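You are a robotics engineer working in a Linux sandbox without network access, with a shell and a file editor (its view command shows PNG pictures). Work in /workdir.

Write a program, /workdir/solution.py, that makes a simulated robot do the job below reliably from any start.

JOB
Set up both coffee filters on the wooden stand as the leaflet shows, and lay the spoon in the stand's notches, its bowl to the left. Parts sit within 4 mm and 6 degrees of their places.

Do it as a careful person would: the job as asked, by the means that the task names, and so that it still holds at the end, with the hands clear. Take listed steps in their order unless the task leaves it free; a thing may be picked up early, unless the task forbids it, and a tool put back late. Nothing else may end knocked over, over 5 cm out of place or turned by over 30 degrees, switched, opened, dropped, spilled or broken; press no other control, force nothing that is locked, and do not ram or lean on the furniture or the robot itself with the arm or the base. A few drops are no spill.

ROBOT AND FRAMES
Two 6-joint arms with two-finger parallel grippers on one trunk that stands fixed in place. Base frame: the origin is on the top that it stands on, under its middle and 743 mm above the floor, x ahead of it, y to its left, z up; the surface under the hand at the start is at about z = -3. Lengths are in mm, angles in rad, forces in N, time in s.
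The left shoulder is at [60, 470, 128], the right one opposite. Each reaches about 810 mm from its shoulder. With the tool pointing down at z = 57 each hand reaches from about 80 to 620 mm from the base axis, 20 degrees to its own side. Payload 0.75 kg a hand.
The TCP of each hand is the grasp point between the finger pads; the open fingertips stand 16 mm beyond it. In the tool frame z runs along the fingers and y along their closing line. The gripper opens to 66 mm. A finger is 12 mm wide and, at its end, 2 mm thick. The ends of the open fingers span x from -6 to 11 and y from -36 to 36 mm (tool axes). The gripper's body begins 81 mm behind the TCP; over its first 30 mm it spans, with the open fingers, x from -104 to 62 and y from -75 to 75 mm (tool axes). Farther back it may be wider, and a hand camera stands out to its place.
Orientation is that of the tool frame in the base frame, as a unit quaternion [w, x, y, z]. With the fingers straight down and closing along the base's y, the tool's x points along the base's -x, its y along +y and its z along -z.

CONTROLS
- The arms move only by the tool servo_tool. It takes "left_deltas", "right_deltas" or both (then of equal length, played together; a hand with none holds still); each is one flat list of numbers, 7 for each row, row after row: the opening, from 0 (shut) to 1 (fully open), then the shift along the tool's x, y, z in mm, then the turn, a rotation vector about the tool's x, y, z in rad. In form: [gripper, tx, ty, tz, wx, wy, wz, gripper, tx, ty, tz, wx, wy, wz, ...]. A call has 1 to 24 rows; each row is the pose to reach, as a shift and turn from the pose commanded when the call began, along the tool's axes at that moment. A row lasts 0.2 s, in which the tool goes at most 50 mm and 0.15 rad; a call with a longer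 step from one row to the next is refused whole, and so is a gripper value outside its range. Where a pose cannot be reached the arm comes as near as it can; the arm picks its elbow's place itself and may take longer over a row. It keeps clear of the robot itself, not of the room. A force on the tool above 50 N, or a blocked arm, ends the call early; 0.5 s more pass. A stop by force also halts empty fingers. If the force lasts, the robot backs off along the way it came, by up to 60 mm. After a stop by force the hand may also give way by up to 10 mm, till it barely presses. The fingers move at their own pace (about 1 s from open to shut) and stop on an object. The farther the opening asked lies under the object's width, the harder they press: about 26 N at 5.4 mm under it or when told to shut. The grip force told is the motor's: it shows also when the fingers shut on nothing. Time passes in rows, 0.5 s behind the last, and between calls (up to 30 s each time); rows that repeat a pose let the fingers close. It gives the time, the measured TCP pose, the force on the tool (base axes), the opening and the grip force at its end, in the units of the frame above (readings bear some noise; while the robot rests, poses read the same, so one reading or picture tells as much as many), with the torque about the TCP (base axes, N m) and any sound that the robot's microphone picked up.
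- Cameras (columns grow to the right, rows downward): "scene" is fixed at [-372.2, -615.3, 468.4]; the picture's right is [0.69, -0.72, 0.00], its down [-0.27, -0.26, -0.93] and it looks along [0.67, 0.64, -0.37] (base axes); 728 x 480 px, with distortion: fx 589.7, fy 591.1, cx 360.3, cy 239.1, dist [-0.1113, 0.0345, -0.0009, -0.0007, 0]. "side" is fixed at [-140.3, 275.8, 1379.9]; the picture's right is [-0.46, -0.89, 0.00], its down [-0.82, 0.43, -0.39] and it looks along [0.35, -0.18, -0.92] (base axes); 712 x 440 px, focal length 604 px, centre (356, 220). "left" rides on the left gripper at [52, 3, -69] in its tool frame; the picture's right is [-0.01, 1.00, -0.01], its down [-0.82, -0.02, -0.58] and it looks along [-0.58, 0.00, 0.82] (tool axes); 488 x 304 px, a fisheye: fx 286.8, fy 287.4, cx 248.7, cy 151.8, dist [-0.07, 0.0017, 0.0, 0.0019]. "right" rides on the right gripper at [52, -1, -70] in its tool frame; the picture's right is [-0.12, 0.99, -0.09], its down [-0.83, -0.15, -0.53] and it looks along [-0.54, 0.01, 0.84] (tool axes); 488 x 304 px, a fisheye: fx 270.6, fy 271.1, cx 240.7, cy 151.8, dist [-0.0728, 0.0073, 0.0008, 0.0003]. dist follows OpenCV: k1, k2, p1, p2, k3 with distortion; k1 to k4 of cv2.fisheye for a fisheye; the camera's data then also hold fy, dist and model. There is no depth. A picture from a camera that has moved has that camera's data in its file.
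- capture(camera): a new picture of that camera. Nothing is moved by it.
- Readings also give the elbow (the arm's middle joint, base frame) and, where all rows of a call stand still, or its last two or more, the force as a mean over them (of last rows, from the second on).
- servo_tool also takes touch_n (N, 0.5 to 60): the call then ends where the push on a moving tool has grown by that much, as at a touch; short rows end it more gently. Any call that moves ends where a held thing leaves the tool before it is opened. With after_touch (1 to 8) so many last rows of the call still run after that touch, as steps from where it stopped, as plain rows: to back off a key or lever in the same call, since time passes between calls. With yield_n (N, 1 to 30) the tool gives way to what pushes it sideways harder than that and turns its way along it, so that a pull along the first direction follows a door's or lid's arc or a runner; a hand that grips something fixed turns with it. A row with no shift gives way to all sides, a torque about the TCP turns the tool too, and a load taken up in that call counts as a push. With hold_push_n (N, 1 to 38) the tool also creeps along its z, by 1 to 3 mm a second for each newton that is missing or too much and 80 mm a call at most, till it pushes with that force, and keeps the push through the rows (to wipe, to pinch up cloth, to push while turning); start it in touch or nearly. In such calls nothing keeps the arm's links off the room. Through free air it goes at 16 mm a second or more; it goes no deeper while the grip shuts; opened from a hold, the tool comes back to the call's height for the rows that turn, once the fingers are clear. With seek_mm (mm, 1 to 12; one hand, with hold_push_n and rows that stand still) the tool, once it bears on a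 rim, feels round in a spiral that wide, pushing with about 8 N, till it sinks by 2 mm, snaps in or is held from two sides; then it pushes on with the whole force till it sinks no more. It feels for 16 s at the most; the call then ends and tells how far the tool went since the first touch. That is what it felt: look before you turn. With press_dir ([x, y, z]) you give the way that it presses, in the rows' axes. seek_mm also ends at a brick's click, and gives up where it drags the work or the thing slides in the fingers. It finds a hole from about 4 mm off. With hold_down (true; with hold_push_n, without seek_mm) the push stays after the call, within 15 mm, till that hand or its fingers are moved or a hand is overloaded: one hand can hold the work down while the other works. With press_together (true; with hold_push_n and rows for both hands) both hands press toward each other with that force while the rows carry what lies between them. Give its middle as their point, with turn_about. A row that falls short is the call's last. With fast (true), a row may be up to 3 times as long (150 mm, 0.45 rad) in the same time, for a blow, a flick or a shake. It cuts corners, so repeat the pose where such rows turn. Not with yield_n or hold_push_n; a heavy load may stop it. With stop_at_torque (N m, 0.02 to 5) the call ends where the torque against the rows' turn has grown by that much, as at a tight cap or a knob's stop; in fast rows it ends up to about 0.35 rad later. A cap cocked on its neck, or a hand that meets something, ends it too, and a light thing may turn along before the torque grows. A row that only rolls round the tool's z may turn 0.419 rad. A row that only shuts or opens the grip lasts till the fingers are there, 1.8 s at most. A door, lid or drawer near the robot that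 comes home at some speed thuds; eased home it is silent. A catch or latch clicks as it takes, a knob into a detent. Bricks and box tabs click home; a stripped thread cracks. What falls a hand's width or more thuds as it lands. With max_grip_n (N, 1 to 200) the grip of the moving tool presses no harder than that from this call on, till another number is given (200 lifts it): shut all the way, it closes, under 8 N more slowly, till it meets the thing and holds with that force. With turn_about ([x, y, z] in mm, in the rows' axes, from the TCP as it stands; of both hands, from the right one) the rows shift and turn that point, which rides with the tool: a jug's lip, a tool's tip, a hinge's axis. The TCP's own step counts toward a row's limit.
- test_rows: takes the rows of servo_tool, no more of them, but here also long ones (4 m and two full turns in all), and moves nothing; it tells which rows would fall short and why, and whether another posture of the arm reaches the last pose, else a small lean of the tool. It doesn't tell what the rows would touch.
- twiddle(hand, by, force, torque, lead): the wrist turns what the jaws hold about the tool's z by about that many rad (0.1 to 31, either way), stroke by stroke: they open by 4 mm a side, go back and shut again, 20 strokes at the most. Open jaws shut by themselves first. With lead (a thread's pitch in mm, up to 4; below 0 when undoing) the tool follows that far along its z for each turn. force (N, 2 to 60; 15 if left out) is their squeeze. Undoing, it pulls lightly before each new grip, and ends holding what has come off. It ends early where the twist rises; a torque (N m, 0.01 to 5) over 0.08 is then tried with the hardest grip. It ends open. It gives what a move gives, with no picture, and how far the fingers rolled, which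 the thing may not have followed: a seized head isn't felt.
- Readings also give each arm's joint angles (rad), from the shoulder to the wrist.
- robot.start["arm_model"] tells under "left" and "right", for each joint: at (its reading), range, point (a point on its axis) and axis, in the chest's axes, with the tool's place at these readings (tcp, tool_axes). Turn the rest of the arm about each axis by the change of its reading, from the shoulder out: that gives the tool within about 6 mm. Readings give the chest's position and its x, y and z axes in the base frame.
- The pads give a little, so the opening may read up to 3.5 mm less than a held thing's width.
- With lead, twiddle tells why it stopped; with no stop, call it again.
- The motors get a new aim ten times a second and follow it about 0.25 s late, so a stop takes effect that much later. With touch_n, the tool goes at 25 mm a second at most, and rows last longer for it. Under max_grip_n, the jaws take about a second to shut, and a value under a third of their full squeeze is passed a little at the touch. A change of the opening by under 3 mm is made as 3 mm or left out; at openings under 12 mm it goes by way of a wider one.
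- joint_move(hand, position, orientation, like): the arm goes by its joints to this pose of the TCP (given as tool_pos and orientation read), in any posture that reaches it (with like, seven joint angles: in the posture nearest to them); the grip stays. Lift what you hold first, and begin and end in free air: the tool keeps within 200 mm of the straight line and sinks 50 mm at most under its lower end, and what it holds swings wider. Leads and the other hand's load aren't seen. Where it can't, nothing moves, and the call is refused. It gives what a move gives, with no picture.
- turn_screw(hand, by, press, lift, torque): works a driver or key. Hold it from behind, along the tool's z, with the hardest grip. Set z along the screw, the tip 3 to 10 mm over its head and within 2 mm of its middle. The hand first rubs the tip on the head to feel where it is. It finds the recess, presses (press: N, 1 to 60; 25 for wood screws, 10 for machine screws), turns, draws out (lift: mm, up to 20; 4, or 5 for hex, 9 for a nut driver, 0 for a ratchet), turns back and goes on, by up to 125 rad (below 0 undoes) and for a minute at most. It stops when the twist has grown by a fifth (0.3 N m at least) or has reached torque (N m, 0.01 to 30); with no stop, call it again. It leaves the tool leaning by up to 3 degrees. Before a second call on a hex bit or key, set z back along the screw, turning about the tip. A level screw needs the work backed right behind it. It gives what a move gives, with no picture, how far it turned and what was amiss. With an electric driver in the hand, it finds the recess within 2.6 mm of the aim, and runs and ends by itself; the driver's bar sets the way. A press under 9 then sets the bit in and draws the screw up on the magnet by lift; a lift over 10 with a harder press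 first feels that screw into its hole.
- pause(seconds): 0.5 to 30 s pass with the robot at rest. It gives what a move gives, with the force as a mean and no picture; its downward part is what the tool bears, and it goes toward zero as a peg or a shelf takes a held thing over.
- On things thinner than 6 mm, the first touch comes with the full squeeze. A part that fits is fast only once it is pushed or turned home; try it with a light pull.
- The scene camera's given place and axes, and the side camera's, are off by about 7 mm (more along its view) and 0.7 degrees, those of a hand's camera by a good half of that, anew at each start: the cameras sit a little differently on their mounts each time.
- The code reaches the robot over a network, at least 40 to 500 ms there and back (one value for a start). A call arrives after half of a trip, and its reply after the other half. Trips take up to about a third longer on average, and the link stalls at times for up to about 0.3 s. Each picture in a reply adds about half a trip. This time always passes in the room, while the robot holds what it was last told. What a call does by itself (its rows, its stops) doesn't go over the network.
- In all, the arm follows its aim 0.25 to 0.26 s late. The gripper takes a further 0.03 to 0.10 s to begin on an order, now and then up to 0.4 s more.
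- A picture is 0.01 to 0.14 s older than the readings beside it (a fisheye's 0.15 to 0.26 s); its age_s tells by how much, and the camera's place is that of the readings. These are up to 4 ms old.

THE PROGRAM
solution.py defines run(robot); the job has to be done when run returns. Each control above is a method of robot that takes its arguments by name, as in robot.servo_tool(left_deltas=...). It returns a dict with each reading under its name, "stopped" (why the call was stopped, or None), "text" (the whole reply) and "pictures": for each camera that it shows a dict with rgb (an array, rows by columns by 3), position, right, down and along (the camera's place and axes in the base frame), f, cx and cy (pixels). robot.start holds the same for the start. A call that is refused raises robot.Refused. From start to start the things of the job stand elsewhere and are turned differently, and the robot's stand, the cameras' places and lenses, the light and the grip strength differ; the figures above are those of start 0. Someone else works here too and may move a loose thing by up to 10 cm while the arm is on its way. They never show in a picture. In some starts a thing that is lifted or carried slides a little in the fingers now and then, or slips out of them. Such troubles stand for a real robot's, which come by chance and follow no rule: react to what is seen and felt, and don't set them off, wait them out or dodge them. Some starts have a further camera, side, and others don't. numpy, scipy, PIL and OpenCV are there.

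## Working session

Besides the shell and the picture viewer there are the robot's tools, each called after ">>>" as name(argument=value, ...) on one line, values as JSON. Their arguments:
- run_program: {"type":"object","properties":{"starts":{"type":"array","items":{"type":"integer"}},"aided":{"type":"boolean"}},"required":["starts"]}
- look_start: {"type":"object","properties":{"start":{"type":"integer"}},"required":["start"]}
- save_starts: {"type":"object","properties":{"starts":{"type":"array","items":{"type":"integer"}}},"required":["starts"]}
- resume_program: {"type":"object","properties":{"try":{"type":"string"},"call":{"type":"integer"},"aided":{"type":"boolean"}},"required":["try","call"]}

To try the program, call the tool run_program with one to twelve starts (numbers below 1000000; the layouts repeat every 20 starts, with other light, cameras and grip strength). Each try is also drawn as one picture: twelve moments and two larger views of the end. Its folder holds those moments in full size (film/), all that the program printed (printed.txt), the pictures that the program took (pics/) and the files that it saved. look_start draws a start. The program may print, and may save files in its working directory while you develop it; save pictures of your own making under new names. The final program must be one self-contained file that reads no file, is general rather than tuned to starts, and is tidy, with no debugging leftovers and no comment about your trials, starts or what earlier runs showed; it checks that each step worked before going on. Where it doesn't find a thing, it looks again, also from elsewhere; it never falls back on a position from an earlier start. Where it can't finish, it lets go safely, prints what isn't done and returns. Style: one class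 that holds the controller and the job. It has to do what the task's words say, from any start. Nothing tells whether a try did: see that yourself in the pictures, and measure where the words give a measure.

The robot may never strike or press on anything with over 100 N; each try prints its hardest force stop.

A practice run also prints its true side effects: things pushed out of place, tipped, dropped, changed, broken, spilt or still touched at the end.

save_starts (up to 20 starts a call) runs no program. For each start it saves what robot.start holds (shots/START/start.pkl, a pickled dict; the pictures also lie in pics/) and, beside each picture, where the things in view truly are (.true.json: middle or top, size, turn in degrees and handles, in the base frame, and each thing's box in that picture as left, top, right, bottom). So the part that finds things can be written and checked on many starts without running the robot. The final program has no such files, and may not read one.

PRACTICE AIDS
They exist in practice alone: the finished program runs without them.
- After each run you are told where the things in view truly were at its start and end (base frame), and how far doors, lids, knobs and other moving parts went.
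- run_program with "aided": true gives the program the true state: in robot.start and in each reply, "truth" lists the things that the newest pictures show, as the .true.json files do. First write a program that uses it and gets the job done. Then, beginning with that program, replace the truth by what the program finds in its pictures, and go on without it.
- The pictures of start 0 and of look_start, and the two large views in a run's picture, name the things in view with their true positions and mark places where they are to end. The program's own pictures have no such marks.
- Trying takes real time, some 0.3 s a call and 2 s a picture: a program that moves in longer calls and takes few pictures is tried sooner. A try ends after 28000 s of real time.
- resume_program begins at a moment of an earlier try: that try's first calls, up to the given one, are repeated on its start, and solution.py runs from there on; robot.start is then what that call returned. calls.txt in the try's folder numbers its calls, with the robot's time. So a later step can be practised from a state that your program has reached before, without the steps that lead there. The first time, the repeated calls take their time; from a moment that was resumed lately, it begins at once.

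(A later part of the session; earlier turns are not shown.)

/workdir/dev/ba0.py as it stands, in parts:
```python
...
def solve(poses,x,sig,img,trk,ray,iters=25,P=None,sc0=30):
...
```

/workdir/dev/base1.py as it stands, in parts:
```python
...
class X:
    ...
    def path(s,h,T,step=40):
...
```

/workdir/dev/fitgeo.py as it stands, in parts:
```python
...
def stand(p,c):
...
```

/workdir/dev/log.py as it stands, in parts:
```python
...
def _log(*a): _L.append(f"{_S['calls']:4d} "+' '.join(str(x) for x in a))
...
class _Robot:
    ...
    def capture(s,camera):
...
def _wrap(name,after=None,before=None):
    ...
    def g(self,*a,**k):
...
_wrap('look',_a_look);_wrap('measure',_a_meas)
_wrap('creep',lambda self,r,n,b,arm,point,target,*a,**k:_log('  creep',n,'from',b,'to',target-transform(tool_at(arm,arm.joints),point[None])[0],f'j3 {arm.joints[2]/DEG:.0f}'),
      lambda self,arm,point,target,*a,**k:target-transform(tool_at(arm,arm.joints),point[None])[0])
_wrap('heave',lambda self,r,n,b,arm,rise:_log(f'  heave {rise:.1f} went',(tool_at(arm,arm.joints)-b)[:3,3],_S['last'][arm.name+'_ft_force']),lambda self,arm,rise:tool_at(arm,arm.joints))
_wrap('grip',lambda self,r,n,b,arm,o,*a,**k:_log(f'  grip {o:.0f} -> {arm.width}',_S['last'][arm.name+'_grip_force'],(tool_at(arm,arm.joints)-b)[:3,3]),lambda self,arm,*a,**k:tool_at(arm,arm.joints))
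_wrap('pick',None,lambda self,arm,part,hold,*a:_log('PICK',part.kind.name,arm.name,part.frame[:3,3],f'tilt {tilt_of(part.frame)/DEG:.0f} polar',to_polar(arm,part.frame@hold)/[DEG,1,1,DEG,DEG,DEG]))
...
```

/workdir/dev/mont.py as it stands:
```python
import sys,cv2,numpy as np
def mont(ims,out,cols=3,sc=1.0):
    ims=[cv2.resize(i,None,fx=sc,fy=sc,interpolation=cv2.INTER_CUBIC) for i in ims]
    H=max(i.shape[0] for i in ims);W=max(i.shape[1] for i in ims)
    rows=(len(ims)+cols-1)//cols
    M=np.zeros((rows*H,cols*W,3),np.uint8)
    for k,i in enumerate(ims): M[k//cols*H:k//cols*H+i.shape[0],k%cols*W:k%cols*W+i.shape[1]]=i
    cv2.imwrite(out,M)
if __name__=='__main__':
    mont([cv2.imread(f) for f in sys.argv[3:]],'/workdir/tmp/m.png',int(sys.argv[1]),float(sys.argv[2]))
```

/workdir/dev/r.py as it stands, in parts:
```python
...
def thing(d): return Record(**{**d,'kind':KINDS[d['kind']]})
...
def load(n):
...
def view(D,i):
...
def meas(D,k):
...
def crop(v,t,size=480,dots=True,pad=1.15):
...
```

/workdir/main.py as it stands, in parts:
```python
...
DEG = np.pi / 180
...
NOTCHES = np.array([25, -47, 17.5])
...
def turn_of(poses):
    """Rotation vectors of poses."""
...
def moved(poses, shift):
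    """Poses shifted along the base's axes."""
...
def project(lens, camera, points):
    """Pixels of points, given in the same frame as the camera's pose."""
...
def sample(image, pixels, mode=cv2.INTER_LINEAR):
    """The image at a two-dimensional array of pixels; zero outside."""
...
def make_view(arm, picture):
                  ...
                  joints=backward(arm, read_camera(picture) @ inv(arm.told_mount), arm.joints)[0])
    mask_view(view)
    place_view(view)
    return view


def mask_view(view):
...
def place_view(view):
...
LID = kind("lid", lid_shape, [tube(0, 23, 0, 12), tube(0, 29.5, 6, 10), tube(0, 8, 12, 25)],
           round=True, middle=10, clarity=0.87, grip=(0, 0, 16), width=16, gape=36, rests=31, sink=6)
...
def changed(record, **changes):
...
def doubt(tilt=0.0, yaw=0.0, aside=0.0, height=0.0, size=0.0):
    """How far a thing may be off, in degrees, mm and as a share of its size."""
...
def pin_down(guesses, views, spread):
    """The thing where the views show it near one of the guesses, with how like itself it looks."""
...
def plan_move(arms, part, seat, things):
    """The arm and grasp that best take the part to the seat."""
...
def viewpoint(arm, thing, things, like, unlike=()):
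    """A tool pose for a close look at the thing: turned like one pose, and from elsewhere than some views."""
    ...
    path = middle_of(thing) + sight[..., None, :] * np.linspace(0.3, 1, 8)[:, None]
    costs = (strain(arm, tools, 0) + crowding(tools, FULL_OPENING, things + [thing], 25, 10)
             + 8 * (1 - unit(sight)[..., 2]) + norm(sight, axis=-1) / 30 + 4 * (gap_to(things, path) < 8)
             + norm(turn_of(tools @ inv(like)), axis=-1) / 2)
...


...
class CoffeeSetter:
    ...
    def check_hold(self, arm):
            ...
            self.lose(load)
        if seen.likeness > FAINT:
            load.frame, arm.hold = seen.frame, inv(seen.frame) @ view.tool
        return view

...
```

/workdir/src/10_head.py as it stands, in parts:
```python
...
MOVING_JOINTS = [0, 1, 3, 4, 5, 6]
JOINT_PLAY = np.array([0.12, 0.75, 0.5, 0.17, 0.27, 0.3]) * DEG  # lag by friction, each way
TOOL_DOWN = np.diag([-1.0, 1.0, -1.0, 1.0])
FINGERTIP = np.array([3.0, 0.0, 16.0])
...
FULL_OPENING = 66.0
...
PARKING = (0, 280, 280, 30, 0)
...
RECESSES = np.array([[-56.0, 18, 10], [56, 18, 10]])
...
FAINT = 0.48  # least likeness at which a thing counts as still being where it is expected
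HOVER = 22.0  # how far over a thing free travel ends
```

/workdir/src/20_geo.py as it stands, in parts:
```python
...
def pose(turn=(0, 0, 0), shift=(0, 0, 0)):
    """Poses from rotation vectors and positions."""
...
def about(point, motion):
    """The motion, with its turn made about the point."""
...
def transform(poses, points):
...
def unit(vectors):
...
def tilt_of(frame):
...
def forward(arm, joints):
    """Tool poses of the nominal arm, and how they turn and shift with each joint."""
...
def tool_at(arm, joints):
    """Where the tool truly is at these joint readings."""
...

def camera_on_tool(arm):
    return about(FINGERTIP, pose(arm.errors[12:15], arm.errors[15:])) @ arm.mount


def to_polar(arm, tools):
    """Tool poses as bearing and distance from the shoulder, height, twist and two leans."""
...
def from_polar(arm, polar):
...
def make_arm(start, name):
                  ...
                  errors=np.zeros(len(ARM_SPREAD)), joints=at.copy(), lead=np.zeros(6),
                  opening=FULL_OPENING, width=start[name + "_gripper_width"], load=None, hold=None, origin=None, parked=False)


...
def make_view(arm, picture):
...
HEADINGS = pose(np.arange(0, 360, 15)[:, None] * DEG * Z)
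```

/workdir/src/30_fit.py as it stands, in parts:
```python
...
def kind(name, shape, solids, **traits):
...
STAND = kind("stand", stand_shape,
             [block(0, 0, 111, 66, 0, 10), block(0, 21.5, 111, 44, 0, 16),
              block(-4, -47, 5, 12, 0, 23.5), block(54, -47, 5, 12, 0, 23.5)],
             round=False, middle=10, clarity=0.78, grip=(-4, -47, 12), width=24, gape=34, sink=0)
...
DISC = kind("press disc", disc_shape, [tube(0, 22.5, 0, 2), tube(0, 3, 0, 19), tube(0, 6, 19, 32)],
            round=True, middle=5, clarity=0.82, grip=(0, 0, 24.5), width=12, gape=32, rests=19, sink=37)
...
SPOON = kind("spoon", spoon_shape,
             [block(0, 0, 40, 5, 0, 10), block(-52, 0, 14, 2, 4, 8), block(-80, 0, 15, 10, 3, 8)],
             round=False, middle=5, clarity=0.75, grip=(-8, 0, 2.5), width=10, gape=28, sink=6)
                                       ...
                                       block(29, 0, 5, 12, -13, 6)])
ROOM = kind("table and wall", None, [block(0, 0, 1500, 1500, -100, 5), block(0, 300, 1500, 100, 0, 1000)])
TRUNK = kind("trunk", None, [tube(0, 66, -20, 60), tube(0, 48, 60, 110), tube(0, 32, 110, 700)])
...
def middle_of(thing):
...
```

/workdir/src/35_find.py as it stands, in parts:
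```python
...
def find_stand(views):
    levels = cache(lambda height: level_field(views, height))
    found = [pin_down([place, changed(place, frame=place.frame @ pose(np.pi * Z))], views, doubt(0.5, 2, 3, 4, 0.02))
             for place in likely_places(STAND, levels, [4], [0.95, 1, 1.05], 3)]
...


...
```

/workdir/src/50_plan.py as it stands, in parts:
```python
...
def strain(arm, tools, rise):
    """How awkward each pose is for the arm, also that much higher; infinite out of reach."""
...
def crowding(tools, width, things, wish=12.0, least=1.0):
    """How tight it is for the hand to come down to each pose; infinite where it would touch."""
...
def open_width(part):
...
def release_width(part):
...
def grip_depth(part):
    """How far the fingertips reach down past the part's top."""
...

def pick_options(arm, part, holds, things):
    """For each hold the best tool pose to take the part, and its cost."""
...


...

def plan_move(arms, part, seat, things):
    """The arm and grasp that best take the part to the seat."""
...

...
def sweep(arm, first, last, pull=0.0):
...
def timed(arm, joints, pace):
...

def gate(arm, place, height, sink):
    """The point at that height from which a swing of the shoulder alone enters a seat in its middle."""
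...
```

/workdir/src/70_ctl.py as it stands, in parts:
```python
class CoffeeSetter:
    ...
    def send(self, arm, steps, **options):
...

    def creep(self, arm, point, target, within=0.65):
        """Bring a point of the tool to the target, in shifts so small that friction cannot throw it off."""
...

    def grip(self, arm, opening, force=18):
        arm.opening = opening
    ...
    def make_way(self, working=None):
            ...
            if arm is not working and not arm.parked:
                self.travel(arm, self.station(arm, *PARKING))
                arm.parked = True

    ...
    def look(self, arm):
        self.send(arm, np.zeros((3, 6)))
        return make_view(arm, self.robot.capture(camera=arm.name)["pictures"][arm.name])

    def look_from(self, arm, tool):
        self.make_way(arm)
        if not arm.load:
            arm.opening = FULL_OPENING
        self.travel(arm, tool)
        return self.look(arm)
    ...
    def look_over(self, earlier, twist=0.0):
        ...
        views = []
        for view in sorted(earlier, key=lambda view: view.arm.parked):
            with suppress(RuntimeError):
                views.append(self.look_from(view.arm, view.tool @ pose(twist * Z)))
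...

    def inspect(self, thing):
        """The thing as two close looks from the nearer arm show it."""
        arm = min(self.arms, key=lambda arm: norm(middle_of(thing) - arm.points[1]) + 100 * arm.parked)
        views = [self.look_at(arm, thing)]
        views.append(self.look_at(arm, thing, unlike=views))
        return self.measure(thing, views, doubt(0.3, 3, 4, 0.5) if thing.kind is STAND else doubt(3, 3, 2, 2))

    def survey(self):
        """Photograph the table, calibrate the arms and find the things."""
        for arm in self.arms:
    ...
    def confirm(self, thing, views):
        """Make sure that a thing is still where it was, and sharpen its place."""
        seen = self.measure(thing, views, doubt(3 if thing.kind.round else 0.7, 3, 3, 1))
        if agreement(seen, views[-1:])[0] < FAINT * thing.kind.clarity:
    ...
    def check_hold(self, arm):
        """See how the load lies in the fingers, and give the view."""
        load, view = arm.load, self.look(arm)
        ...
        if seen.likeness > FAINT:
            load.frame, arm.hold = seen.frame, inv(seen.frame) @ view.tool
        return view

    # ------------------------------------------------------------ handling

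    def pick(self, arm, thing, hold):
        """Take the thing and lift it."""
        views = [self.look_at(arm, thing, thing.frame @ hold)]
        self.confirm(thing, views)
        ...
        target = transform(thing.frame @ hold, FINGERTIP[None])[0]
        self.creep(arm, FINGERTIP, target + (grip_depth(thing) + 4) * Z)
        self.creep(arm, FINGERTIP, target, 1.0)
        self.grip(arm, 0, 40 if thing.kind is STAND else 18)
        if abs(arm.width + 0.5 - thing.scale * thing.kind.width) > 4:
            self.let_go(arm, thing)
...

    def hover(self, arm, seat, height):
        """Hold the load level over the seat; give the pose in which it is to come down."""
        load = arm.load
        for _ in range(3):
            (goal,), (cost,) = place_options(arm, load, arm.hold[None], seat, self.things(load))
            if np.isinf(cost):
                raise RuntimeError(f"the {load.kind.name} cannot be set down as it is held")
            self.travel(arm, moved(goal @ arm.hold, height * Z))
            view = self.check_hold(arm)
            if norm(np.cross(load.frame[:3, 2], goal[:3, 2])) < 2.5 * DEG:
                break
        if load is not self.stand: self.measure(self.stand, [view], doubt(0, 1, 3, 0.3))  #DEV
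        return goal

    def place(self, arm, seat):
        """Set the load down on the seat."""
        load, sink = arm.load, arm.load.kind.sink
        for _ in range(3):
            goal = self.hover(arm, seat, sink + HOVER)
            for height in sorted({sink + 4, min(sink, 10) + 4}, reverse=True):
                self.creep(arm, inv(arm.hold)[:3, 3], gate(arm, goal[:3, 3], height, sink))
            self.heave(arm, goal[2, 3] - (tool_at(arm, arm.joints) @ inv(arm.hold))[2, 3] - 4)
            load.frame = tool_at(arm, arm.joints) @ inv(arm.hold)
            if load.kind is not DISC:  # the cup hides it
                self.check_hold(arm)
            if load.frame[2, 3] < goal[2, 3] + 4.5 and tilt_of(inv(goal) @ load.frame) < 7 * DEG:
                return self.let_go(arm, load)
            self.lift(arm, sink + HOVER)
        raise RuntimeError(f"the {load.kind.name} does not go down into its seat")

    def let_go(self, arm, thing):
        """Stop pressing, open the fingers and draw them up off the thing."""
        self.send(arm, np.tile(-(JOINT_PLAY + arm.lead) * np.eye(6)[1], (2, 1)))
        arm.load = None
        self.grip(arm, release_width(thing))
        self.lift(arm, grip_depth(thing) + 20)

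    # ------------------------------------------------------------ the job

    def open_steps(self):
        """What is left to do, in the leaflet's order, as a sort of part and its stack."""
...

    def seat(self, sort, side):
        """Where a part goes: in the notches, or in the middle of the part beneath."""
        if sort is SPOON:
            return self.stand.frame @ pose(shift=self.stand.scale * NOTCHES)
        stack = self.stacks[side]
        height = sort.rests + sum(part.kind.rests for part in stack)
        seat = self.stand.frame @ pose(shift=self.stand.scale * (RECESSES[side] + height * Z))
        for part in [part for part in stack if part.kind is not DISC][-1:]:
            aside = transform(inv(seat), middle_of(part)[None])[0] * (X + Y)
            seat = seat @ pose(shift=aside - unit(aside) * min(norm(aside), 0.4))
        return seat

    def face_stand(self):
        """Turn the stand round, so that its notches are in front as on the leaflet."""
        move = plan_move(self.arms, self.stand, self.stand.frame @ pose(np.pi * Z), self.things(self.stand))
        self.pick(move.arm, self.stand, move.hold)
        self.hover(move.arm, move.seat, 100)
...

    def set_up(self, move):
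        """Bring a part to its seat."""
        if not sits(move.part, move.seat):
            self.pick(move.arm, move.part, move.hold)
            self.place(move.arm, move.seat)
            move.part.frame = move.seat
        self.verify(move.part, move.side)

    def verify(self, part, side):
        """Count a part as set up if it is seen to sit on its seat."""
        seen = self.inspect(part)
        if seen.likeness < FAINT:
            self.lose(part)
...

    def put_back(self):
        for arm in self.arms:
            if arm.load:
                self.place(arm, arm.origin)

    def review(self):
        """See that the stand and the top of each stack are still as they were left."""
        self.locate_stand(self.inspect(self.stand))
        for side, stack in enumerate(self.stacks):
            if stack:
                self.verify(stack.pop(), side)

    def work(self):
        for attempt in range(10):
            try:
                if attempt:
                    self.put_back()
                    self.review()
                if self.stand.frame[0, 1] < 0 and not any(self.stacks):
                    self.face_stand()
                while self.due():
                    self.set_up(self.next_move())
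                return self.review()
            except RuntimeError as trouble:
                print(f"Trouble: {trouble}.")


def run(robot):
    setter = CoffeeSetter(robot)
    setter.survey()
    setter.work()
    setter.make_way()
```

```bash
cd /workdir && cat dev/r.py dev/acc.py | cut -c1-220; ls tmp/*.pkl
```

```text
import sys,pickle,glob,time,json
sys.path.insert(0,'/workdir');sys.path.insert(0,'/workdir/dev')
from main import *
import main
from mont import mont
np.set_printoptions(precision=1,suppress=True,linewidth=170)
KINDS={k.name:k for k in STACK+[SPOON,STAND,LEAFLET,SPOON_REST,ROOM,TRUNK,SHOULDER]}
NAME={'stand':'wooden coffee stand','glass':'coffee glass','plate':'filter plate','cup':'filter cup','press disc':'coffee press disc','lid':'filter lid','spoon':'coffee spoon'}
CEN={'stand':(0,0,12),'glass':(0,0,36),'plate':(0,0,9.5),'cup':(0,0,28),'press disc':(0,0,16),'lid':(0,0,12.5),'spoon':(-27.5,0,5)}
def centre(t): return transform(t.frame,np.array([CEN[t.kind.name]])*t.scale)[0]
def thing(d): return Record(**{**d,'kind':KINDS[d['kind']]})
def folder(n): return glob.glob(f'/workdir/runs/{int(n):03d}_*')[0] if str(n).isdigit() else '/workdir/runs/'+'{:03d}_start{}'.format(*map(int,n.split('_')))
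def load(n):
    D=Record(**pickle.load(open(folder(n)+'/meas.pkl','rb')));D.things=[thing(t) for t in D.things];return D
def view(D,i):
    d=D.views[i];rgb=cv2.imdecode(d['rgb'],1)
    v=Record(**{**d,'arm':next(a for a in D.arms if a.name==d['arm']),'rgb':rgb,'hiders':[],'tone':np.sqrt(rgb.astype(np.float32)/255),'id':i});mask_view(v);place_view(v);return v
def over(v,ts=(),z=2,label=''):
    im=cv2.resize(v.rgb[:,:,::-1],None,fx=z,fy=z,interpolation=cv2.INTER_CUBIC)
    for t,c in zip(ts,[(0,255,0),(0,0,255),(255,0,0)]*9):
        for p in drawn_edges(v,t)[1]: cv2.circle(im,tuple(np.int32(((p+.5)*z-.5)*16)),int(8*z*.8),c,-1,cv2.LINE_AA,4)
    cv2.putText(im,f'{v.id} {label}',(3,14),0,.5,(0,255,255),1);return im
def meas(D,k):
    m=D.meas[k];hid=[thing(t) for t in m['others'] if t['kind']!='glass']
    return thing(m['prior']),thing(m['seen']),[changed(view(D,i),hiders=hid) for i in m['views']]
if __name__=='__main__':
    # r.py RUN zoom cols view ids...: overlays of the last measurement that ends with each view
    D=load(sys.argv[1]);ims=[]
    for i in map(int,sys.argv[4:]):
        ks=[k for k,m in enumerate(D.meas) if m['views'][-1]==i]
        if ks: p,s,vs=meas(D,ks[-1]);ims.append(over(vs[-1],[s],float(sys.argv[2]),f'{s.likeness:.2f}'))
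        else: ims.append(over(view(D,i),[],float(sys.argv[2])))
    mont(ims,'/workdir/tmp/m.png',int(sys.argv[3]))
def crop(v,t,size=480,dots=True,pad=1.15):
    u=project(v.lens,v.camera,transform(t.frame,t.scale*t.kind.hull));c=(u.max(0)+u.min(0))/2;z=size/(u.max(0)-u.min(0)).max()/pad
    A=np.c_[np.eye(2)*z,size/2-c*z];im=cv2.warpAffine((v.tone[:,:,::-1]**1.5*255).astype(np.uint8),A,(size,size),flags=cv2.INTER_CUBIC)
    if dots:
        for p in drawn_edges(v,t)[1]: cv2.circle(im,tuple(np.int32((p*z+A[:,2])*16)),20,(0,0,255),-1,cv2.LINE_AA,4)
    cv2.putText(im,f'{v.id}',(3,14),0,.5,(0,255,255),1);return im
from r import *
H={'glass':0,'plate':66,'cup':75,'press disc':94,'lid':125}
def trel(T,name,side,s):
    S=next(t for t in T if t['name']==NAME['stand']);F=inv(pose(S['yaw']*DEG*Z,S['centre']))
    P=[transform(F,np.array([t['centre']]))[0][:2]-s*RECESSES[side,:2] for t in T if t['name']==NAME[name]]
    return min(P,key=norm)
if __name__=='__main__':
 for n in sys.argv[1:]:
  D=load(n);print(n)
  for k,m in enumerate(D.meas):
    if m['held'] or len(m['views'])!=2 or m['prior']['kind'] not in H or m['spread'][3]>2.5: continue
    p,s,vs=meas(D,k);st=thing(m['others'][0]);rel=(inv(st.frame)@p.frame)[:3,3];side=int(rel[0]>0)
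    if s.likeness<.8 or norm(rel[:2]-st.scale*RECESSES[side,:2])>8: continue
    nom=changed(p,frame=st.frame@pose(shift=st.scale*(RECESSES[side]+H[p.kind.name]*Z)));o=[]
    loc=lambda t,S:transform(inv(S.frame),middle_of(t)[None])[0]-st.scale*(RECESSES[side]+(H[p.kind.name]+p.kind.middle)*Z)
    for v in vs:
        w=changed(v,hiders=v.hiders[1:]+[p]);S=fit(st,[w],doubt(.12,.3,1.5,1.5),(4,3,2,1.5,1.2),VIEW_SPREAD/100)
        t=fit(s,[v],doubt(1,0,2,2),(3,2,1.5,1.2));o+=['|',(inv(st.frame)@S.frame)[:3,3],loc(t,S)]
    print(p.kind.name[:3],side,f'{tilt_of(st.frame)/DEG:.1f}','T',trel(vs[-1].truth,p.kind.name,side,st.scale),'E',loc(s,st),*o)
tmp/009_start0.pkl
tmp/009_start1.pkl
tmp/009_start10.pkl
tmp/009_start12.pkl
tmp/009_start3.pkl
tmp/009_start4.pkl
tmp/009_start7.pkl
tmp/009_start8.pkl
tmp/things0.pkl
tmp/things1.pkl
tmp/things10.pkl
tmp/things12.pkl
tmp/things3.pkl
tmp/things4.pkl
tmp/things7.pkl
tmp/things8.pkl
```

```bash
cd /workdir && python3 - <<'E'
import sys;sys.path.insert(0,'dev')
from r import *
np.set_printoptions(precision=2)
for n in (0,1,3,4,7,8,10,12):
    arms,views,P=pickle.load(open(f'tmp/009_start{n}.pkl','rb'))
    T=pickle.load(open(f'tmp/things{n}.pkl','rb'))
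    Q=P[(abs(P[:,2]+3)<20)&(P[:,0]<520)&(P[:,0]>-150)&(abs(P[:,1])<700)]
    A=np.c_[np.ones(len(Q)),Q[:,:2]];w=np.ones(len(Q))
    for tol in np.geomspace(10,1,10):
        c=np.linalg.lstsq(A*w[:,None],Q[:,2]*w,rcond=None)[0];w=1/(1+((A@c-Q[:,2])/tol)**2)
    print(n,len(Q),(w>.5).sum(),'table normal deg',-c[1:]/DEG,[a.errors[6:8]/DEG for a in arms])
for n in ('23_1','23_10','23_15'):
    D=load(n)
    print(n,[(t['name'][-5:],t.get('tilt')) for t in D.end if t.get('tilt')])
    print([(m['seen']['frame'][:2,2]/DEG).round(2).tolist() for m in D.meas if m['prior']['kind']=='stand' and len(m['views'])>1], (D.meas[0]['others'][0]['frame'][:2,2]/DEG))
E
```

```text
0 60 15 table normal deg [-1.06 -0.27] [array([-0.04,  0.05]), array([-0.06, -0.05])]
1 78 15 table normal deg [-2.41  0.01] [array([ 0.18, -0.09]), array([-0.05,  0.09])]
3 73 15 table normal deg [-0.82  0.51] [array([-0.09,  0.12]), array([-0.15, -0.12])]
4 38 9 table normal deg [-1.23  0.07] [array([ 0.12, -0.04]), array([-0.04,  0.04])]
7 88 21 table normal deg [-1.88 -0.78] [array([-0.07, -0.12]), array([0.1 , 0.12])]
8 75 18 table normal deg [-1.47 -0.35] [array([ 0.13, -0.02]), array([-0.11,  0.02])]
10 34 8 table normal deg [-1.58  1.89] [array([ 0.17, -0.01]), array([-0.03,  0.01])]
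12 62 12 table normal deg [-1.04  0.48] [array([-0.03,  0.02]), array([-0.  , -0.02])]
23_1 []
[[0.43, 0.11], [0.34, 0.17], [0.2, 0.02]] [0.72 0.22]
23_10 []
[[0.08, -0.27], [-0.05, -0.1], [-0.6, -0.03], [-0.7, 0.14], [-0.97, 0.15], [-0.87, 0.05], [-0.95, 0.15], [-0.42, 0.14]] [ 0.19 -0.14]
23_15 [('r lid', 15)]
[[-0.45, -0.26], [-0.33, -0.35], [0.01, -0.03], [0.03, -0.18], [0.06, 0.01], [0.12, -0.09], [0.04, -0.06], [0.02, -0.03], [-0.03, -0.36]] [0.21 0.04]
```

```bash
cd /workdir && python3 - <<'E'
import sys;sys.path.insert(0,'dev')
from r import *
s=set()
for f in glob.glob('shots/*/pics/*.true.json')+glob.glob('shots/*/*.true.json'):
    d=json.load(open(f));d=d if isinstance(d,list) else d.get('things',[])
    s|={t.get('tilt') for t in d if t.get('tilt')}
print(sorted(s))
for n in ('23_1','23_10'):
    D=load(n)
    print(sorted({t.get('tilt') for v in D.views for t in v['truth'] if t.get('tilt')}))
    print([t for t in D.end if t['name']=='coffee spoon'])
    ks=[k for k,m in enumerate(D.meas) if m['prior']['kind']=='spoon' and not m['held']]
    for k in ks[2:]:
        m=D.meas[k];off=inv(m['others'][0]['frame'])@m['seen']['frame'];print(k,m['views'],round(m['seen']['likeness'],2),turn_of(off)/DEG,off[:3,3]/m['seen']['scale']-NOTCHES)
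p,s,vs=meas(D,ks[2]);mont([crop(v,s,600,d,.8) for v in vs for d in (True,False)],'tmp/m.png',2)
E
```

```text
[3, 4, 5, 6, 12, 13, 14, 15, 16, 17, 18, 19, 20, 21, 22, 25]
[1, 2, 3, 5, 6, 8, 16, 24, 25]
[{'name': 'coffee spoon', 'centre': [288.0, -69.0, 21.0], 'size': [126.0, 20.0, 9.0], 'yaw': -92.0, 'tilt': 0, 'foot_top_z': [17.0, 26.0]}]
84 [127, 128] 1.19 [0.6 0.2 0.5] [1.4 0.5 0.9]
88 [135, 136] 1.19 [ 0.5 -0.1  0.4] [1.6 0.7 1.3]
[1, 2, 3, 4, 5, 8, 15, 16, 26, 27]
[{'name': 'coffee spoon', 'centre': [363.0, -53.0, 27.0], 'size': [125.0, 19.0, 9.0], 'yaw': -96.0, 'tilt': 0, 'foot_top_z': [22.0, 32.0]}]
119 [161, 162] 1.24 [-8.6 -0.8 -0.1] [ 0.6 -0.4  2.2]
```

View /workdir/tmp/m.png

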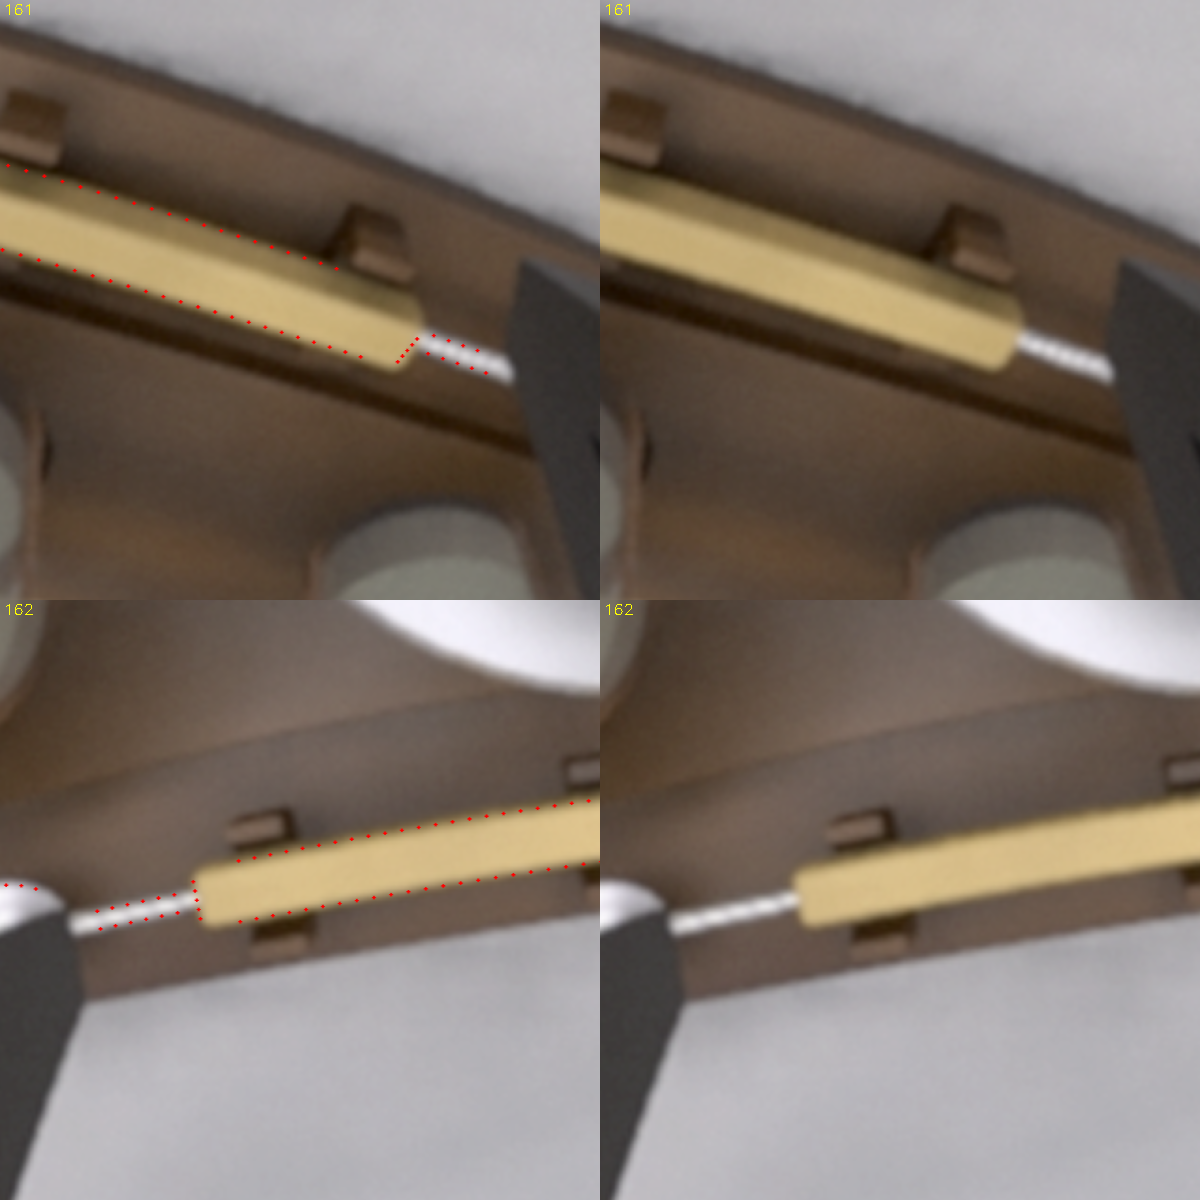

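```bash
cd /workdir
python3 - <<'E'
import sys;sys.path.insert(0,'dev')
from r import *
# likeness of the stand in hover views: true prior vs displaced prior
rng=np.random.default_rng(0)
for n in ('23_1','23_10','23_15'):
    D=load(n);o=[]
    ks=[k for k,m in enumerate(D.meas) if m['prior']['kind']=='stand' and len(m['views'])==1 and not m['held']]
    for k in ks[::2]:
        p,s,vs=meas(D,k);f=[]
        for d in (3,12,30,70):
            a=rng.uniform(0,7);q=changed(p,frame=moved(p.frame,d*np.array([np.cos(a),np.sin(a),0])))
            r=pin_down([q],vs,doubt(0,1,3,.3));f.append(f'{r.likeness:.2f}/{norm((r.frame-s.frame)[:3,3]):.0f}')
        print(n,k,f'{s.likeness:.2f} {norm((s.frame-p.frame)[:3,3]):.1f}',*f)
E
```

```text
23_1 4 0.88 0.7 0.88/0 0.87/0 0.32/28 0.12/66
23_1 19 0.82 1.1 0.84/0 0.83/1 0.11/33 0.16/68
23_1 33 0.72 1.0 0.76/0 0.71/0 0.31/38 0.30/58
23_1 47 0.61 0.7 0.62/1 0.56/1 0.22/26 0.29/69
23_1 64 0.69 0.4 0.70/0 0.68/1 0.04/31 0.19/70
23_1 82 0.67 0.9 0.64/1 0.39/12 0.44/44 0.24/73
23_10 0 1.03 0.5 1.03/0 1.03/1 0.06/24 0.16/66
23_10 18 0.71 0.9 0.70/0 0.69/1 0.44/19 0.17/69
23_10 36 0.84 1.0 0.83/0 0.85/0 0.00/30 0.15/73
23_10 50 0.31 2.6 0.32/1 0.33/1 0.12/24 0.00/73
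23_10 66 0.90 0.9 0.90/0 0.91/1 0.12/29 0.05/70
23_10 74 0.73 0.8 0.76/2 0.51/17 0.13/30 0.00/70
23_10 78 0.71 0.2 0.71/0 0.52/16 0.11/25 0.04/78
23_10 100 0.68 0.6 0.68/0 0.68/0 0.01/30 0.22/79
23_10 114 0.74 1.2 0.72/0 0.81/2 0.27/33 0.15/78
23_15 4 0.79 0.5 0.79/0 0.80/0 0.18/35 0.08/68
23_15 18 1.03 0.3 1.03/0 0.82/3 0.69/35 0.00/70
23_15 34 0.48 0.6 0.48/0 0.25/22 0.26/29 0.11/65
23_15 48 0.72 2.5 0.74/0 0.70/2 0.19/23 0.26/69
23_15 60 0.71 0.7 0.69/1 0.72/1 0.22/25 0.21/78
```

```bash
cd /workdir && cp -r src tmp/src_ctx3 && python3 - <<'E'
import re
def sub(f,a,b):
    s=open(f).read();assert s.count(a)==1,(f,a,s.count(a));open(f,'w').write(s.replace(a,b))
def between(f,a,b,new):
    s=open(f).read();i=s.index(a);j=s.index(b,i) if b else len(s);open(f,'w').write(s[:i]+new+s[j:])
open('dev/ed.py','w').write('''def sub(f,a,b):
    f='/workdir/src/'+f;s=open(f).read();assert s.count(a)==1,(f,a,s.count(a));open(f,'w').write(s.replace(a,b))
def between(f,a,b,new):
    f='/workdir/src/'+f;s=open(f).read();i=s.index(a);j=s.index(b,i) if b else len(s);open(f,'w').write(s[:i]+new+s[j:])
H,G,F,N,K,P,C='10_head.py 20_geo.py 30_fit.py 35_find.py 40_cal.py 50_plan.py 70_ctl.py'.split()
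''')
C='src/70_ctl.py';P='src/50_plan.py'
sub('src/20_geo.py','def camera_on_tool(arm):','''def place_of(arm, point):
    """Where a point of the tool is now."""
    return transform(tool_at(arm, arm.joints), point[None])[0]


def swing(arm, rise):
    """The step of the joints that raises the tool by the shoulder alone."""
    return SHOULDER_JOINT * rise / forward(arm, arm.joints)[1][5, 1]


def camera_on_tool(arm):''')
sub('src/20_geo.py','''                  opening=FULL_OPENING, width=start[name + "_gripper_width"], load=None, hold=None, origin=None, parked=False)''',
'''                  opening=FULL_OPENING, width=start[name + "_gripper_width"],
                  load=None, hold=None, origin=None, view=None, parked=False)''')
sub('src/10_head.py','JOINT_PLAY =','SHOULDER_JOINT = np.eye(6)[1]\nJOINT_PLAY =')
sub('src/30_fit.py','1500, 1500, -100, 5)','1500, 1500, -100, -1)')
sub('src/35_find.py','doubt(0.5, 2, 3, 4, 0.02)','doubt(0, 2, 3, 4, 0.02)')
between(P,'def pick_options','def plan_move','''def stances(part):
    """The turns that do a part no harm: a round one may face any way; the spoon may roll, and falls flat."""
    rolls = np.array([0, 8, 15, 20, 25, 30] if part.kind is SPOON else [0]) * DEG
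    return HEADINGS if part.kind.round else about(5 * Z, pose(rolls[:, None] * X))


def pick_options(arm, part, holds, things):
    """For each hold the best tool pose to take the part, and its cost."""
    tools = part.frame @ stances(part) @ holds[:, None]
    costs = (strain(arm, tools, grip_depth(part) + HOVER) + crowding(tools, open_width(part), things)
             + crowding(tools, open_width(part), [part], 2.5, 0.3) / 3 + 50 * np.abs(stances(part)[:, 2, 1]))
    return tools[np.arange(len(holds)), costs.argmin(1)], costs.min(1)


def place_options(arm, part, holds, seat, things, least=0.0):
    """For each hold the best pose of the part on its seat, and its cost."""
    frames = seat @ stances(part)
    tools = frames @ holds[:, None]
    costs = (strain(arm, tools, part.kind.sink + HOVER) + (1 + tools[..., 2, 2]) * 15
             + crowding(tools, release_width(part), things, 5 if part.kind is DISC else 8, least))
    return frames[costs.argmin(1)], costs.min(1)


''')
between(P,'def gate','','''def gate(arm, place, height):
    """The point at that height from which a swing of the shoulder alone comes down on the place."""
    outward = (place - arm.points[1]) * (X + Y)
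    rise = place[2] - arm.points[1, 2] + np.array([height, 2])
    return place + height * Z + outward * np.diff(rise ** 2) / (2 * outward @ outward) * (height < 20)


def sits(part, seat):
    """Whether the part lies well on the seat."""
    off = changed(part, frame=inv(seat) @ part.frame)
    axis = Z if part.kind.round else X
    return (norm(middle_of(off)[:2]) < 3.3 and abs(off.frame[2, 3]) < 3.5
            and norm(off.frame[:3, :3] @ axis - axis) < 4.5 * DEG and tilt_of(off.frame) < 15 * DEG)
''')
between(C,'    def creep','    def grip','''    def nudge(self, arm, step, point, aside):
        """Play a small step of the joints, while the wrist takes a point of the tool part of the way aside."""
        tool, jacobian = forward(arm, arm.joints + arm.errors[:6])
        levers = jacobian[3:, 3:5] + np.cross(jacobian[:3, 3:5].T, tool[:3, :3] @ point).T
        wrist = np.linalg.solve(levers[:2], 0.7 * aside / max(1, norm(aside) / 1.5))
        return self.send(arm, np.tile(step + np.r_[0, 0, 0, wrist, 0], (2, 1)))

    def creep(self, arm, point, target, within=0.6):
        """Bring a point of the tool to the target, in steps so small that friction cannot throw it off."""
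        stalls, left = 0, -np.inf
        for count in range(45):
            error = target - place_of(arm, point)
            rise = 0 if -1.5 < error[2] < 3 else np.clip(error[2], -2.5, 2.5)
            pressing = rise < 0 and error[2] < left + 0.5 and arm.lead[1] >= JOINT_PLAY[1]
            stalls, left = (stalls + 1) * pressing, error[2]
            if stalls > min(abs(left), 6) or (not rise and norm(error[:2]) < within + 0.015 * count):
                break
            jacobian = forward(arm, arm.joints + arm.errors[:6])[1]
            step = np.linalg.solve(jacobian, np.r_[0, 0, 0, rise * Z])
            step /= max(1, abs(jacobian[5, 2:] @ step[2:]) / 2.5)
            if not self.nudge(arm, step, point, error[:2]) and arm.load:
                return False
        return norm(error / (2, 2, 5)) < 1

    def land(self, arm, point, place):
        """Lower a point of the tool onto the place by the shoulder alone, while it is on course."""
        lowest, stalls = np.inf, 0
        for count in range(40):
            here = place_of(arm, point)
            height = here[2] - place[2]
            if height < lowest - 0.7:
                lowest, stalls = height, 0
            if height < 1.2 or stalls > min(height, 6):
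                return
            aside = (gate(arm, place, height) - here)[:2]
            on_course = norm(aside) < 0.7 + 0.03 * count
            stalls += int(on_course and arm.lead[1] >= JOINT_PLAY[1])
            if not self.nudge(arm, swing(arm, -2.5 * on_course), point, aside):
                return

    def lift(self, arm, rise):
        """Go straight up; by the shoulder alone where that comes to the same."""
        top = moved(tool_at(arm, arm.joints), rise * Z)
        for _ in range(3):
            tool = tool_at(arm, arm.joints)
            if top[2, 3] - tool[2, 3] < 8:
                return
            if abs(unit(tool[:3, 3] - arm.points[1])[2]) < 0.17:
                leg = np.linspace(arm.joints, arm.joints + swing(arm, top[2, 3] - tool[2, 3]), 25)
            else:
                leg = sweep(arm, tool, top)
            self.follow(arm, timed(arm, leg, 5))

''')
sub(C,'''                self.travel(arm, self.station(arm, *PARKING))
''','''                rest = to_polar(arm, self.station(arm, *PARKING))
                if arm.load:
                    rest[3:] = to_polar(arm, tool_at(arm, arm.joints))[3:]
                self.travel(arm, from_polar(arm, rest))
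''')
sub(C,'''        return make_view(arm, self.robot.capture(camera=arm.name)["pictures"][arm.name])
''','''        arm.view = make_view(arm, self.robot.capture(camera=arm.name)["pictures"][arm.name])
        return arm.view
''')
sub(C,'''        if not arm.load:
            arm.opening = FULL_OPENING
''','''        arm.opening = FULL_OPENING
''')
sub(C,'''        for view in sorted(earlier, key=lambda view: view.arm.parked):
''','''        for view in sorted((view for view in earlier if not view.arm.load), key=lambda view: view.arm.parked):
''')
between(C,'    def inspect','    def survey','''    def inspect(self, thing):
        """The thing as two close looks from the nearer free arm show it."""
        arm = min((arm for arm in self.arms if not arm.load),
                  key=lambda arm: norm(middle_of(thing) - arm.points[1]) + 100 * arm.parked)
        views = [self.look_at(arm, thing)]
        views.append(self.look_at(arm, thing, unlike=views))
        return self.measure(thing, views, doubt(0, 3, 4, 1) if thing.kind is STAND else doubt(3, 3, 2, 2))

''')
sub(C,'doubt(3 if thing.kind.round else 0.7, 3, 3, 1)','doubt(3 if thing.kind.round else 0.7 * (thing.kind is SPOON), 3, 3, 1)')
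sub(C,'"""See how the load lies in the fingers, and give the view."""','"""See how the load lies in the fingers."""')
sub(C,'''inv(seen.frame) @ view.tool
        return view
''','''inv(seen.frame) @ view.tool

    def check_stand(self, view):
        """Have the free arm look at the stand, unless the view shows it in its place."""
        seen = self.measure(self.stand, [view], doubt(0, 1, 3, 0.3))
        if seen.likeness < FAINT or norm(middle_of(seen) - middle_of(self.stand)) > 2:
            self.locate_stand(self.inspect(self.stand))
''')
sub(C,'''        self.creep(arm, FINGERTIP, target + (grip_depth(thing) + 4) * Z)
        self.creep(arm, FINGERTIP, target, 1.0)
        self.grip(arm, 0, 40 if thing.kind is STAND else 18)
''','''        if all(self.creep(arm, FINGERTIP, target + height * Z, 0.8) for height in (grip_depth(thing) + 5, 0.5)):
            self.grip(arm, 0, 40 if thing.kind is STAND else 18)
''')
between(C,'    def hover','    # ------------------------------------------------------------ the job','''    def hover(self, arm, seat, height):
        """Hold the load level over the seat; give the pose in which it is to come down."""
        load = arm.load
        for _ in range(3):
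            (goal,), (cost,) = place_options(arm, load, arm.hold[None], seat, self.things(load), -2.5)
            if np.isinf(cost):
                raise RuntimeError(f"the {load.kind.name} cannot be set down as it is held")
            off = inv(moved(goal, height * Z)) @ tool_at(arm, arm.joints) @ inv(arm.hold)
            if norm(off[:3, 3] / (4, 4, 14)) < 1 and norm(turn_of(off) / (2.5, 2.5, 4)) < DEG:
                break
            self.make_way(arm)
            self.travel(arm, moved(goal @ arm.hold, height * Z))
            self.check_hold(arm)
        return goal

    def lower(self, arm, seat):
        """Bring the load down on the seat as far as it goes; give its pose on the seat."""
        load, sink = arm.load, arm.load.kind.sink
        goal = self.hover(arm, seat, sink + HOVER)
        foot, place = inv(arm.hold)[:3, 3], goal[:3, 3]
        if all(self.creep(arm, foot, gate(arm, place, depth + 6)) for depth in sorted({sink, min(sink, 10)})[::-1]):
            self.land(arm, foot, place)
        load.frame = tool_at(arm, arm.joints) @ inv(arm.hold)
        if load.kind is not DISC:  # the cup hides it
            self.check_hold(arm)
        return inv(goal) @ load.frame

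    def place(self, arm, seat):
        """Set the load down in the middle of the seat."""
        load, sink = arm.load, arm.load.kind.sink
        for leeway in (1.6, 2.0, 2.5, 3.0):
            off = self.lower(arm, seat)
            if norm(off[:2, 3]) < leeway and off[2, 3] < 0.7 * np.clip(sink, 6, 10) and tilt_of(off) < 7 * DEG:
                return self.let_go(arm, load)
            self.lift(arm, sink + HOVER)
        raise RuntimeError(f"the {load.kind.name} does not go down into its seat")

    def let_go(self, arm, thing):
        """Stop pressing, open the fingers and draw them up off the thing."""
        self.send(arm, np.tile(-(JOINT_PLAY / 2 + arm.lead) * SHOULDER_JOINT, (2, 1)))
        arm.load = None
        self.grip(arm, release_width(thing))
        self.lift(arm, grip_depth(thing) + 24)

''')
between(C,'    def seat','    def face_stand','''    def seat(self, sort, side):
        """Where a part belongs: in the notches, or on the stack over a recess."""
        if sort is SPOON:
            return self.stand.frame @ pose(shift=self.stand.scale * NOTCHES)
        height = sort.rests + sum(part.kind.rests for part in self.stacks[side])
        return self.stand.frame @ pose(shift=self.stand.scale * (RECESSES[side] + height * Z))

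    def aim(self, sort, side):
        """The seat, shifted toward the part beneath as far as it takes to go in."""
        seat = self.seat(sort, side)
        for part in [part for part in self.stacks[side] if part.kind is not DISC][-1:]:
            aside = (middle_of(part) - seat[:3, 3]) * (X + Y)
            seat = moved(seat, aside - unit(aside) * min(norm(aside) / 2, 0.8))
        return seat

''')
between(C,'    def set_up','    def verify','''    def set_up(self, move):
        """Bring a part to its seat."""
        arm, part = move.arm, move.part
        if not sits(part, move.seat):
            self.pick(arm, part, move.hold)
            self.hover(arm, self.aim(part.kind, move.side), part.kind.sink + HOVER)
            self.check_stand(arm.view)
            self.place(arm, self.aim(part.kind, move.side))
            part.frame = self.aim(part.kind, move.side)
        self.verify(part, move.side)

''')
between(C,'    def put_back','','''    def put_back(self):
        """Set down what a hand holds where it was taken."""
        for arm in self.arms:
            if arm.load:
                self.lower(arm, arm.origin)
                arm.load.frame = arm.origin
                self.let_go(arm, arm.load)

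    def review(self):
        """See that the stand and the top of each stack are still as they were left."""
        self.locate_stand(self.inspect(self.stand))
        for side, stack in enumerate(self.stacks):
            inside = [stack.pop()] if stack and stack[-1].kind is DISC else []
            if stack:
                self.verify(stack.pop(), side)
            stack += inside

    def work(self):
        """Go on with the job from wherever it stands."""
        self.put_back()
        if all(thing.kind is not ROOM for thing in self.fixtures):
            self.survey()
        self.review()
        if self.stand.frame[0, 1] < 0 and not any(self.stacks):
            self.face_stand()
        while self.due():
            self.set_up(self.next_move())
        self.review()

    def run(self):
        """Do the job, taking it up anew after each trouble, and leave the hands empty and clear."""
        for stage, attempts in ((self.work, 14), (self.put_back, 2), (self.make_way, 2)):
            for _ in range(attempts):
                try:
                    stage()
                    break
                except (RuntimeError, ValueError, self.robot.Refused) as trouble:
                    print(f"Trouble: {trouble}.")
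                    if isinstance(trouble, ValueError): raise  #DEV
        for sort, side in self.open_steps():
            print(f"Not done: the {sort.name} {('on the left', 'on the right', 'in the notches')[side]}.")


def run(robot):
    CoffeeSetter(robot).run()
''')
L='dev/log.py'
between(L,"_wrap('heave'","_wrap('grip'",'''_wrap('lift',lambda self,r,n,b,arm,rise:_log(f'  lift {rise:.0f} n{n} went',(tool_at(arm,arm.joints)-b)[:3,3]),lambda self,arm,rise:tool_at(arm,arm.joints))
_wrap('land',lambda self,r,n,b,arm,point,place:_log('  land',n,'off',place_of(arm,point)-place,_S['last'][arm.name+'_ft_force']))
_wrap('lower',lambda self,r,n,b,arm,seat:_log('  LOWERED',arm.load.kind.name,r[:3,3],f'tilt {tilt_of(r)/DEG:.1f}'))
''')
sub(L,"_log('  creep',n,","_log('  creep' if r else '  creepFAIL',n,")
E
./mk dev/log.py && echo ok
```

```text
ok
```

```bash
cd /workdir && python3 - <<'E'
import sys;sys.path.insert(0,'dev')
from ed import *
sub(P,'''    costs = (strain(arm, tools, 0) + crowding(tools, FULL_OPENING, things + [thing], 25, 10)
''','''    outline = transform(inv(tools @ arm.mount) @ thing.frame, thing.scale * thing.kind.hull)
    shown = sample(arm.window.free, project(arm.window.lens, np.eye(4), outline).reshape(-1, len(thing.kind.hull), 2))
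    costs = (strain(arm, tools, 0) + crowding(tools, FULL_OPENING, things + [thing], 25, 10)
             + 10 * (1 - shown.mean(1).reshape(tools.shape[:-2]))
''')
sub(K,'''        mask_view(view)
        place_view(view)
''','''        mask_view(view)
        place_view(view)
    arm.window = views[0]
''')
sub(G,'origin=None, view=None,','origin=None, view=None, window=None,')
sub(C,'''        if seen.likeness > FAINT:
            load.frame, arm.hold''','''        if load.kind is SPOON:  # it cannot roll between the pads
            seen.frame = seen.frame @ about(5 * Z, pose(turn_of(inv(seen.frame) @ load.frame) * X))
        if seen.likeness > FAINT:
            load.frame, arm.hold''')
E
./mk dev/log.py && python3 - <<'E'
import sys;sys.path.insert(0,'/workdir/dev')
from r import *
D=load('23_10')
for a,i in zip(D.arms,(0,16)): a.window=view(D,i)
for t in D.things[:12]:
  if t.kind in (SPOON,STAND,LID):
    for a in D.arms:
        t0=time.time();g=viewpoint(a,t,[o for o in D.things if o is not t],tool_at(a,a.joints));print(t.kind.name,a.name,to_polar(a,g)/[DEG,1,1,DEG,DEG,DEG],round(norm(g[:3,3]-middle_of(t))),round(time.time()-t0,1))
sp=next(t for t in D.things if t.kind is SPOON)
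m=plan_move(D.arms,sp,moved(sp.frame,4*sp.frame[:3,0]),[o for o in D.things if o is not sp]);print(m.cost)
E
```

```text
stand left [-59.7 570.6 122.2  29.7  -0.  -24. ] 130 0.4
stand right [ 54.4 520.6 135.3 -69.4   0.  -12. ] 130 0.3
lid left [-58.  628.2 195.1  -2.   -0.  -36. ] 81 0.3
lid right [ 45.4 477.4 214.3 -15.4   0.  -12. ] 81 0.3
spoon left [-63.1 589.   94.4  33.1  -0.  -24. ] 81 0.4
spoon right [ 55.4 485.8 102.6 -70.4   0.  -12. ] 81 0.4
lid left [-52.8 563.  206.1   7.8  -0.  -24. ] 81 0.3
lid right [ 51.4 545.1 206.1  -6.4   0.  -24. ] 81 0.3
31.264469975254606
```

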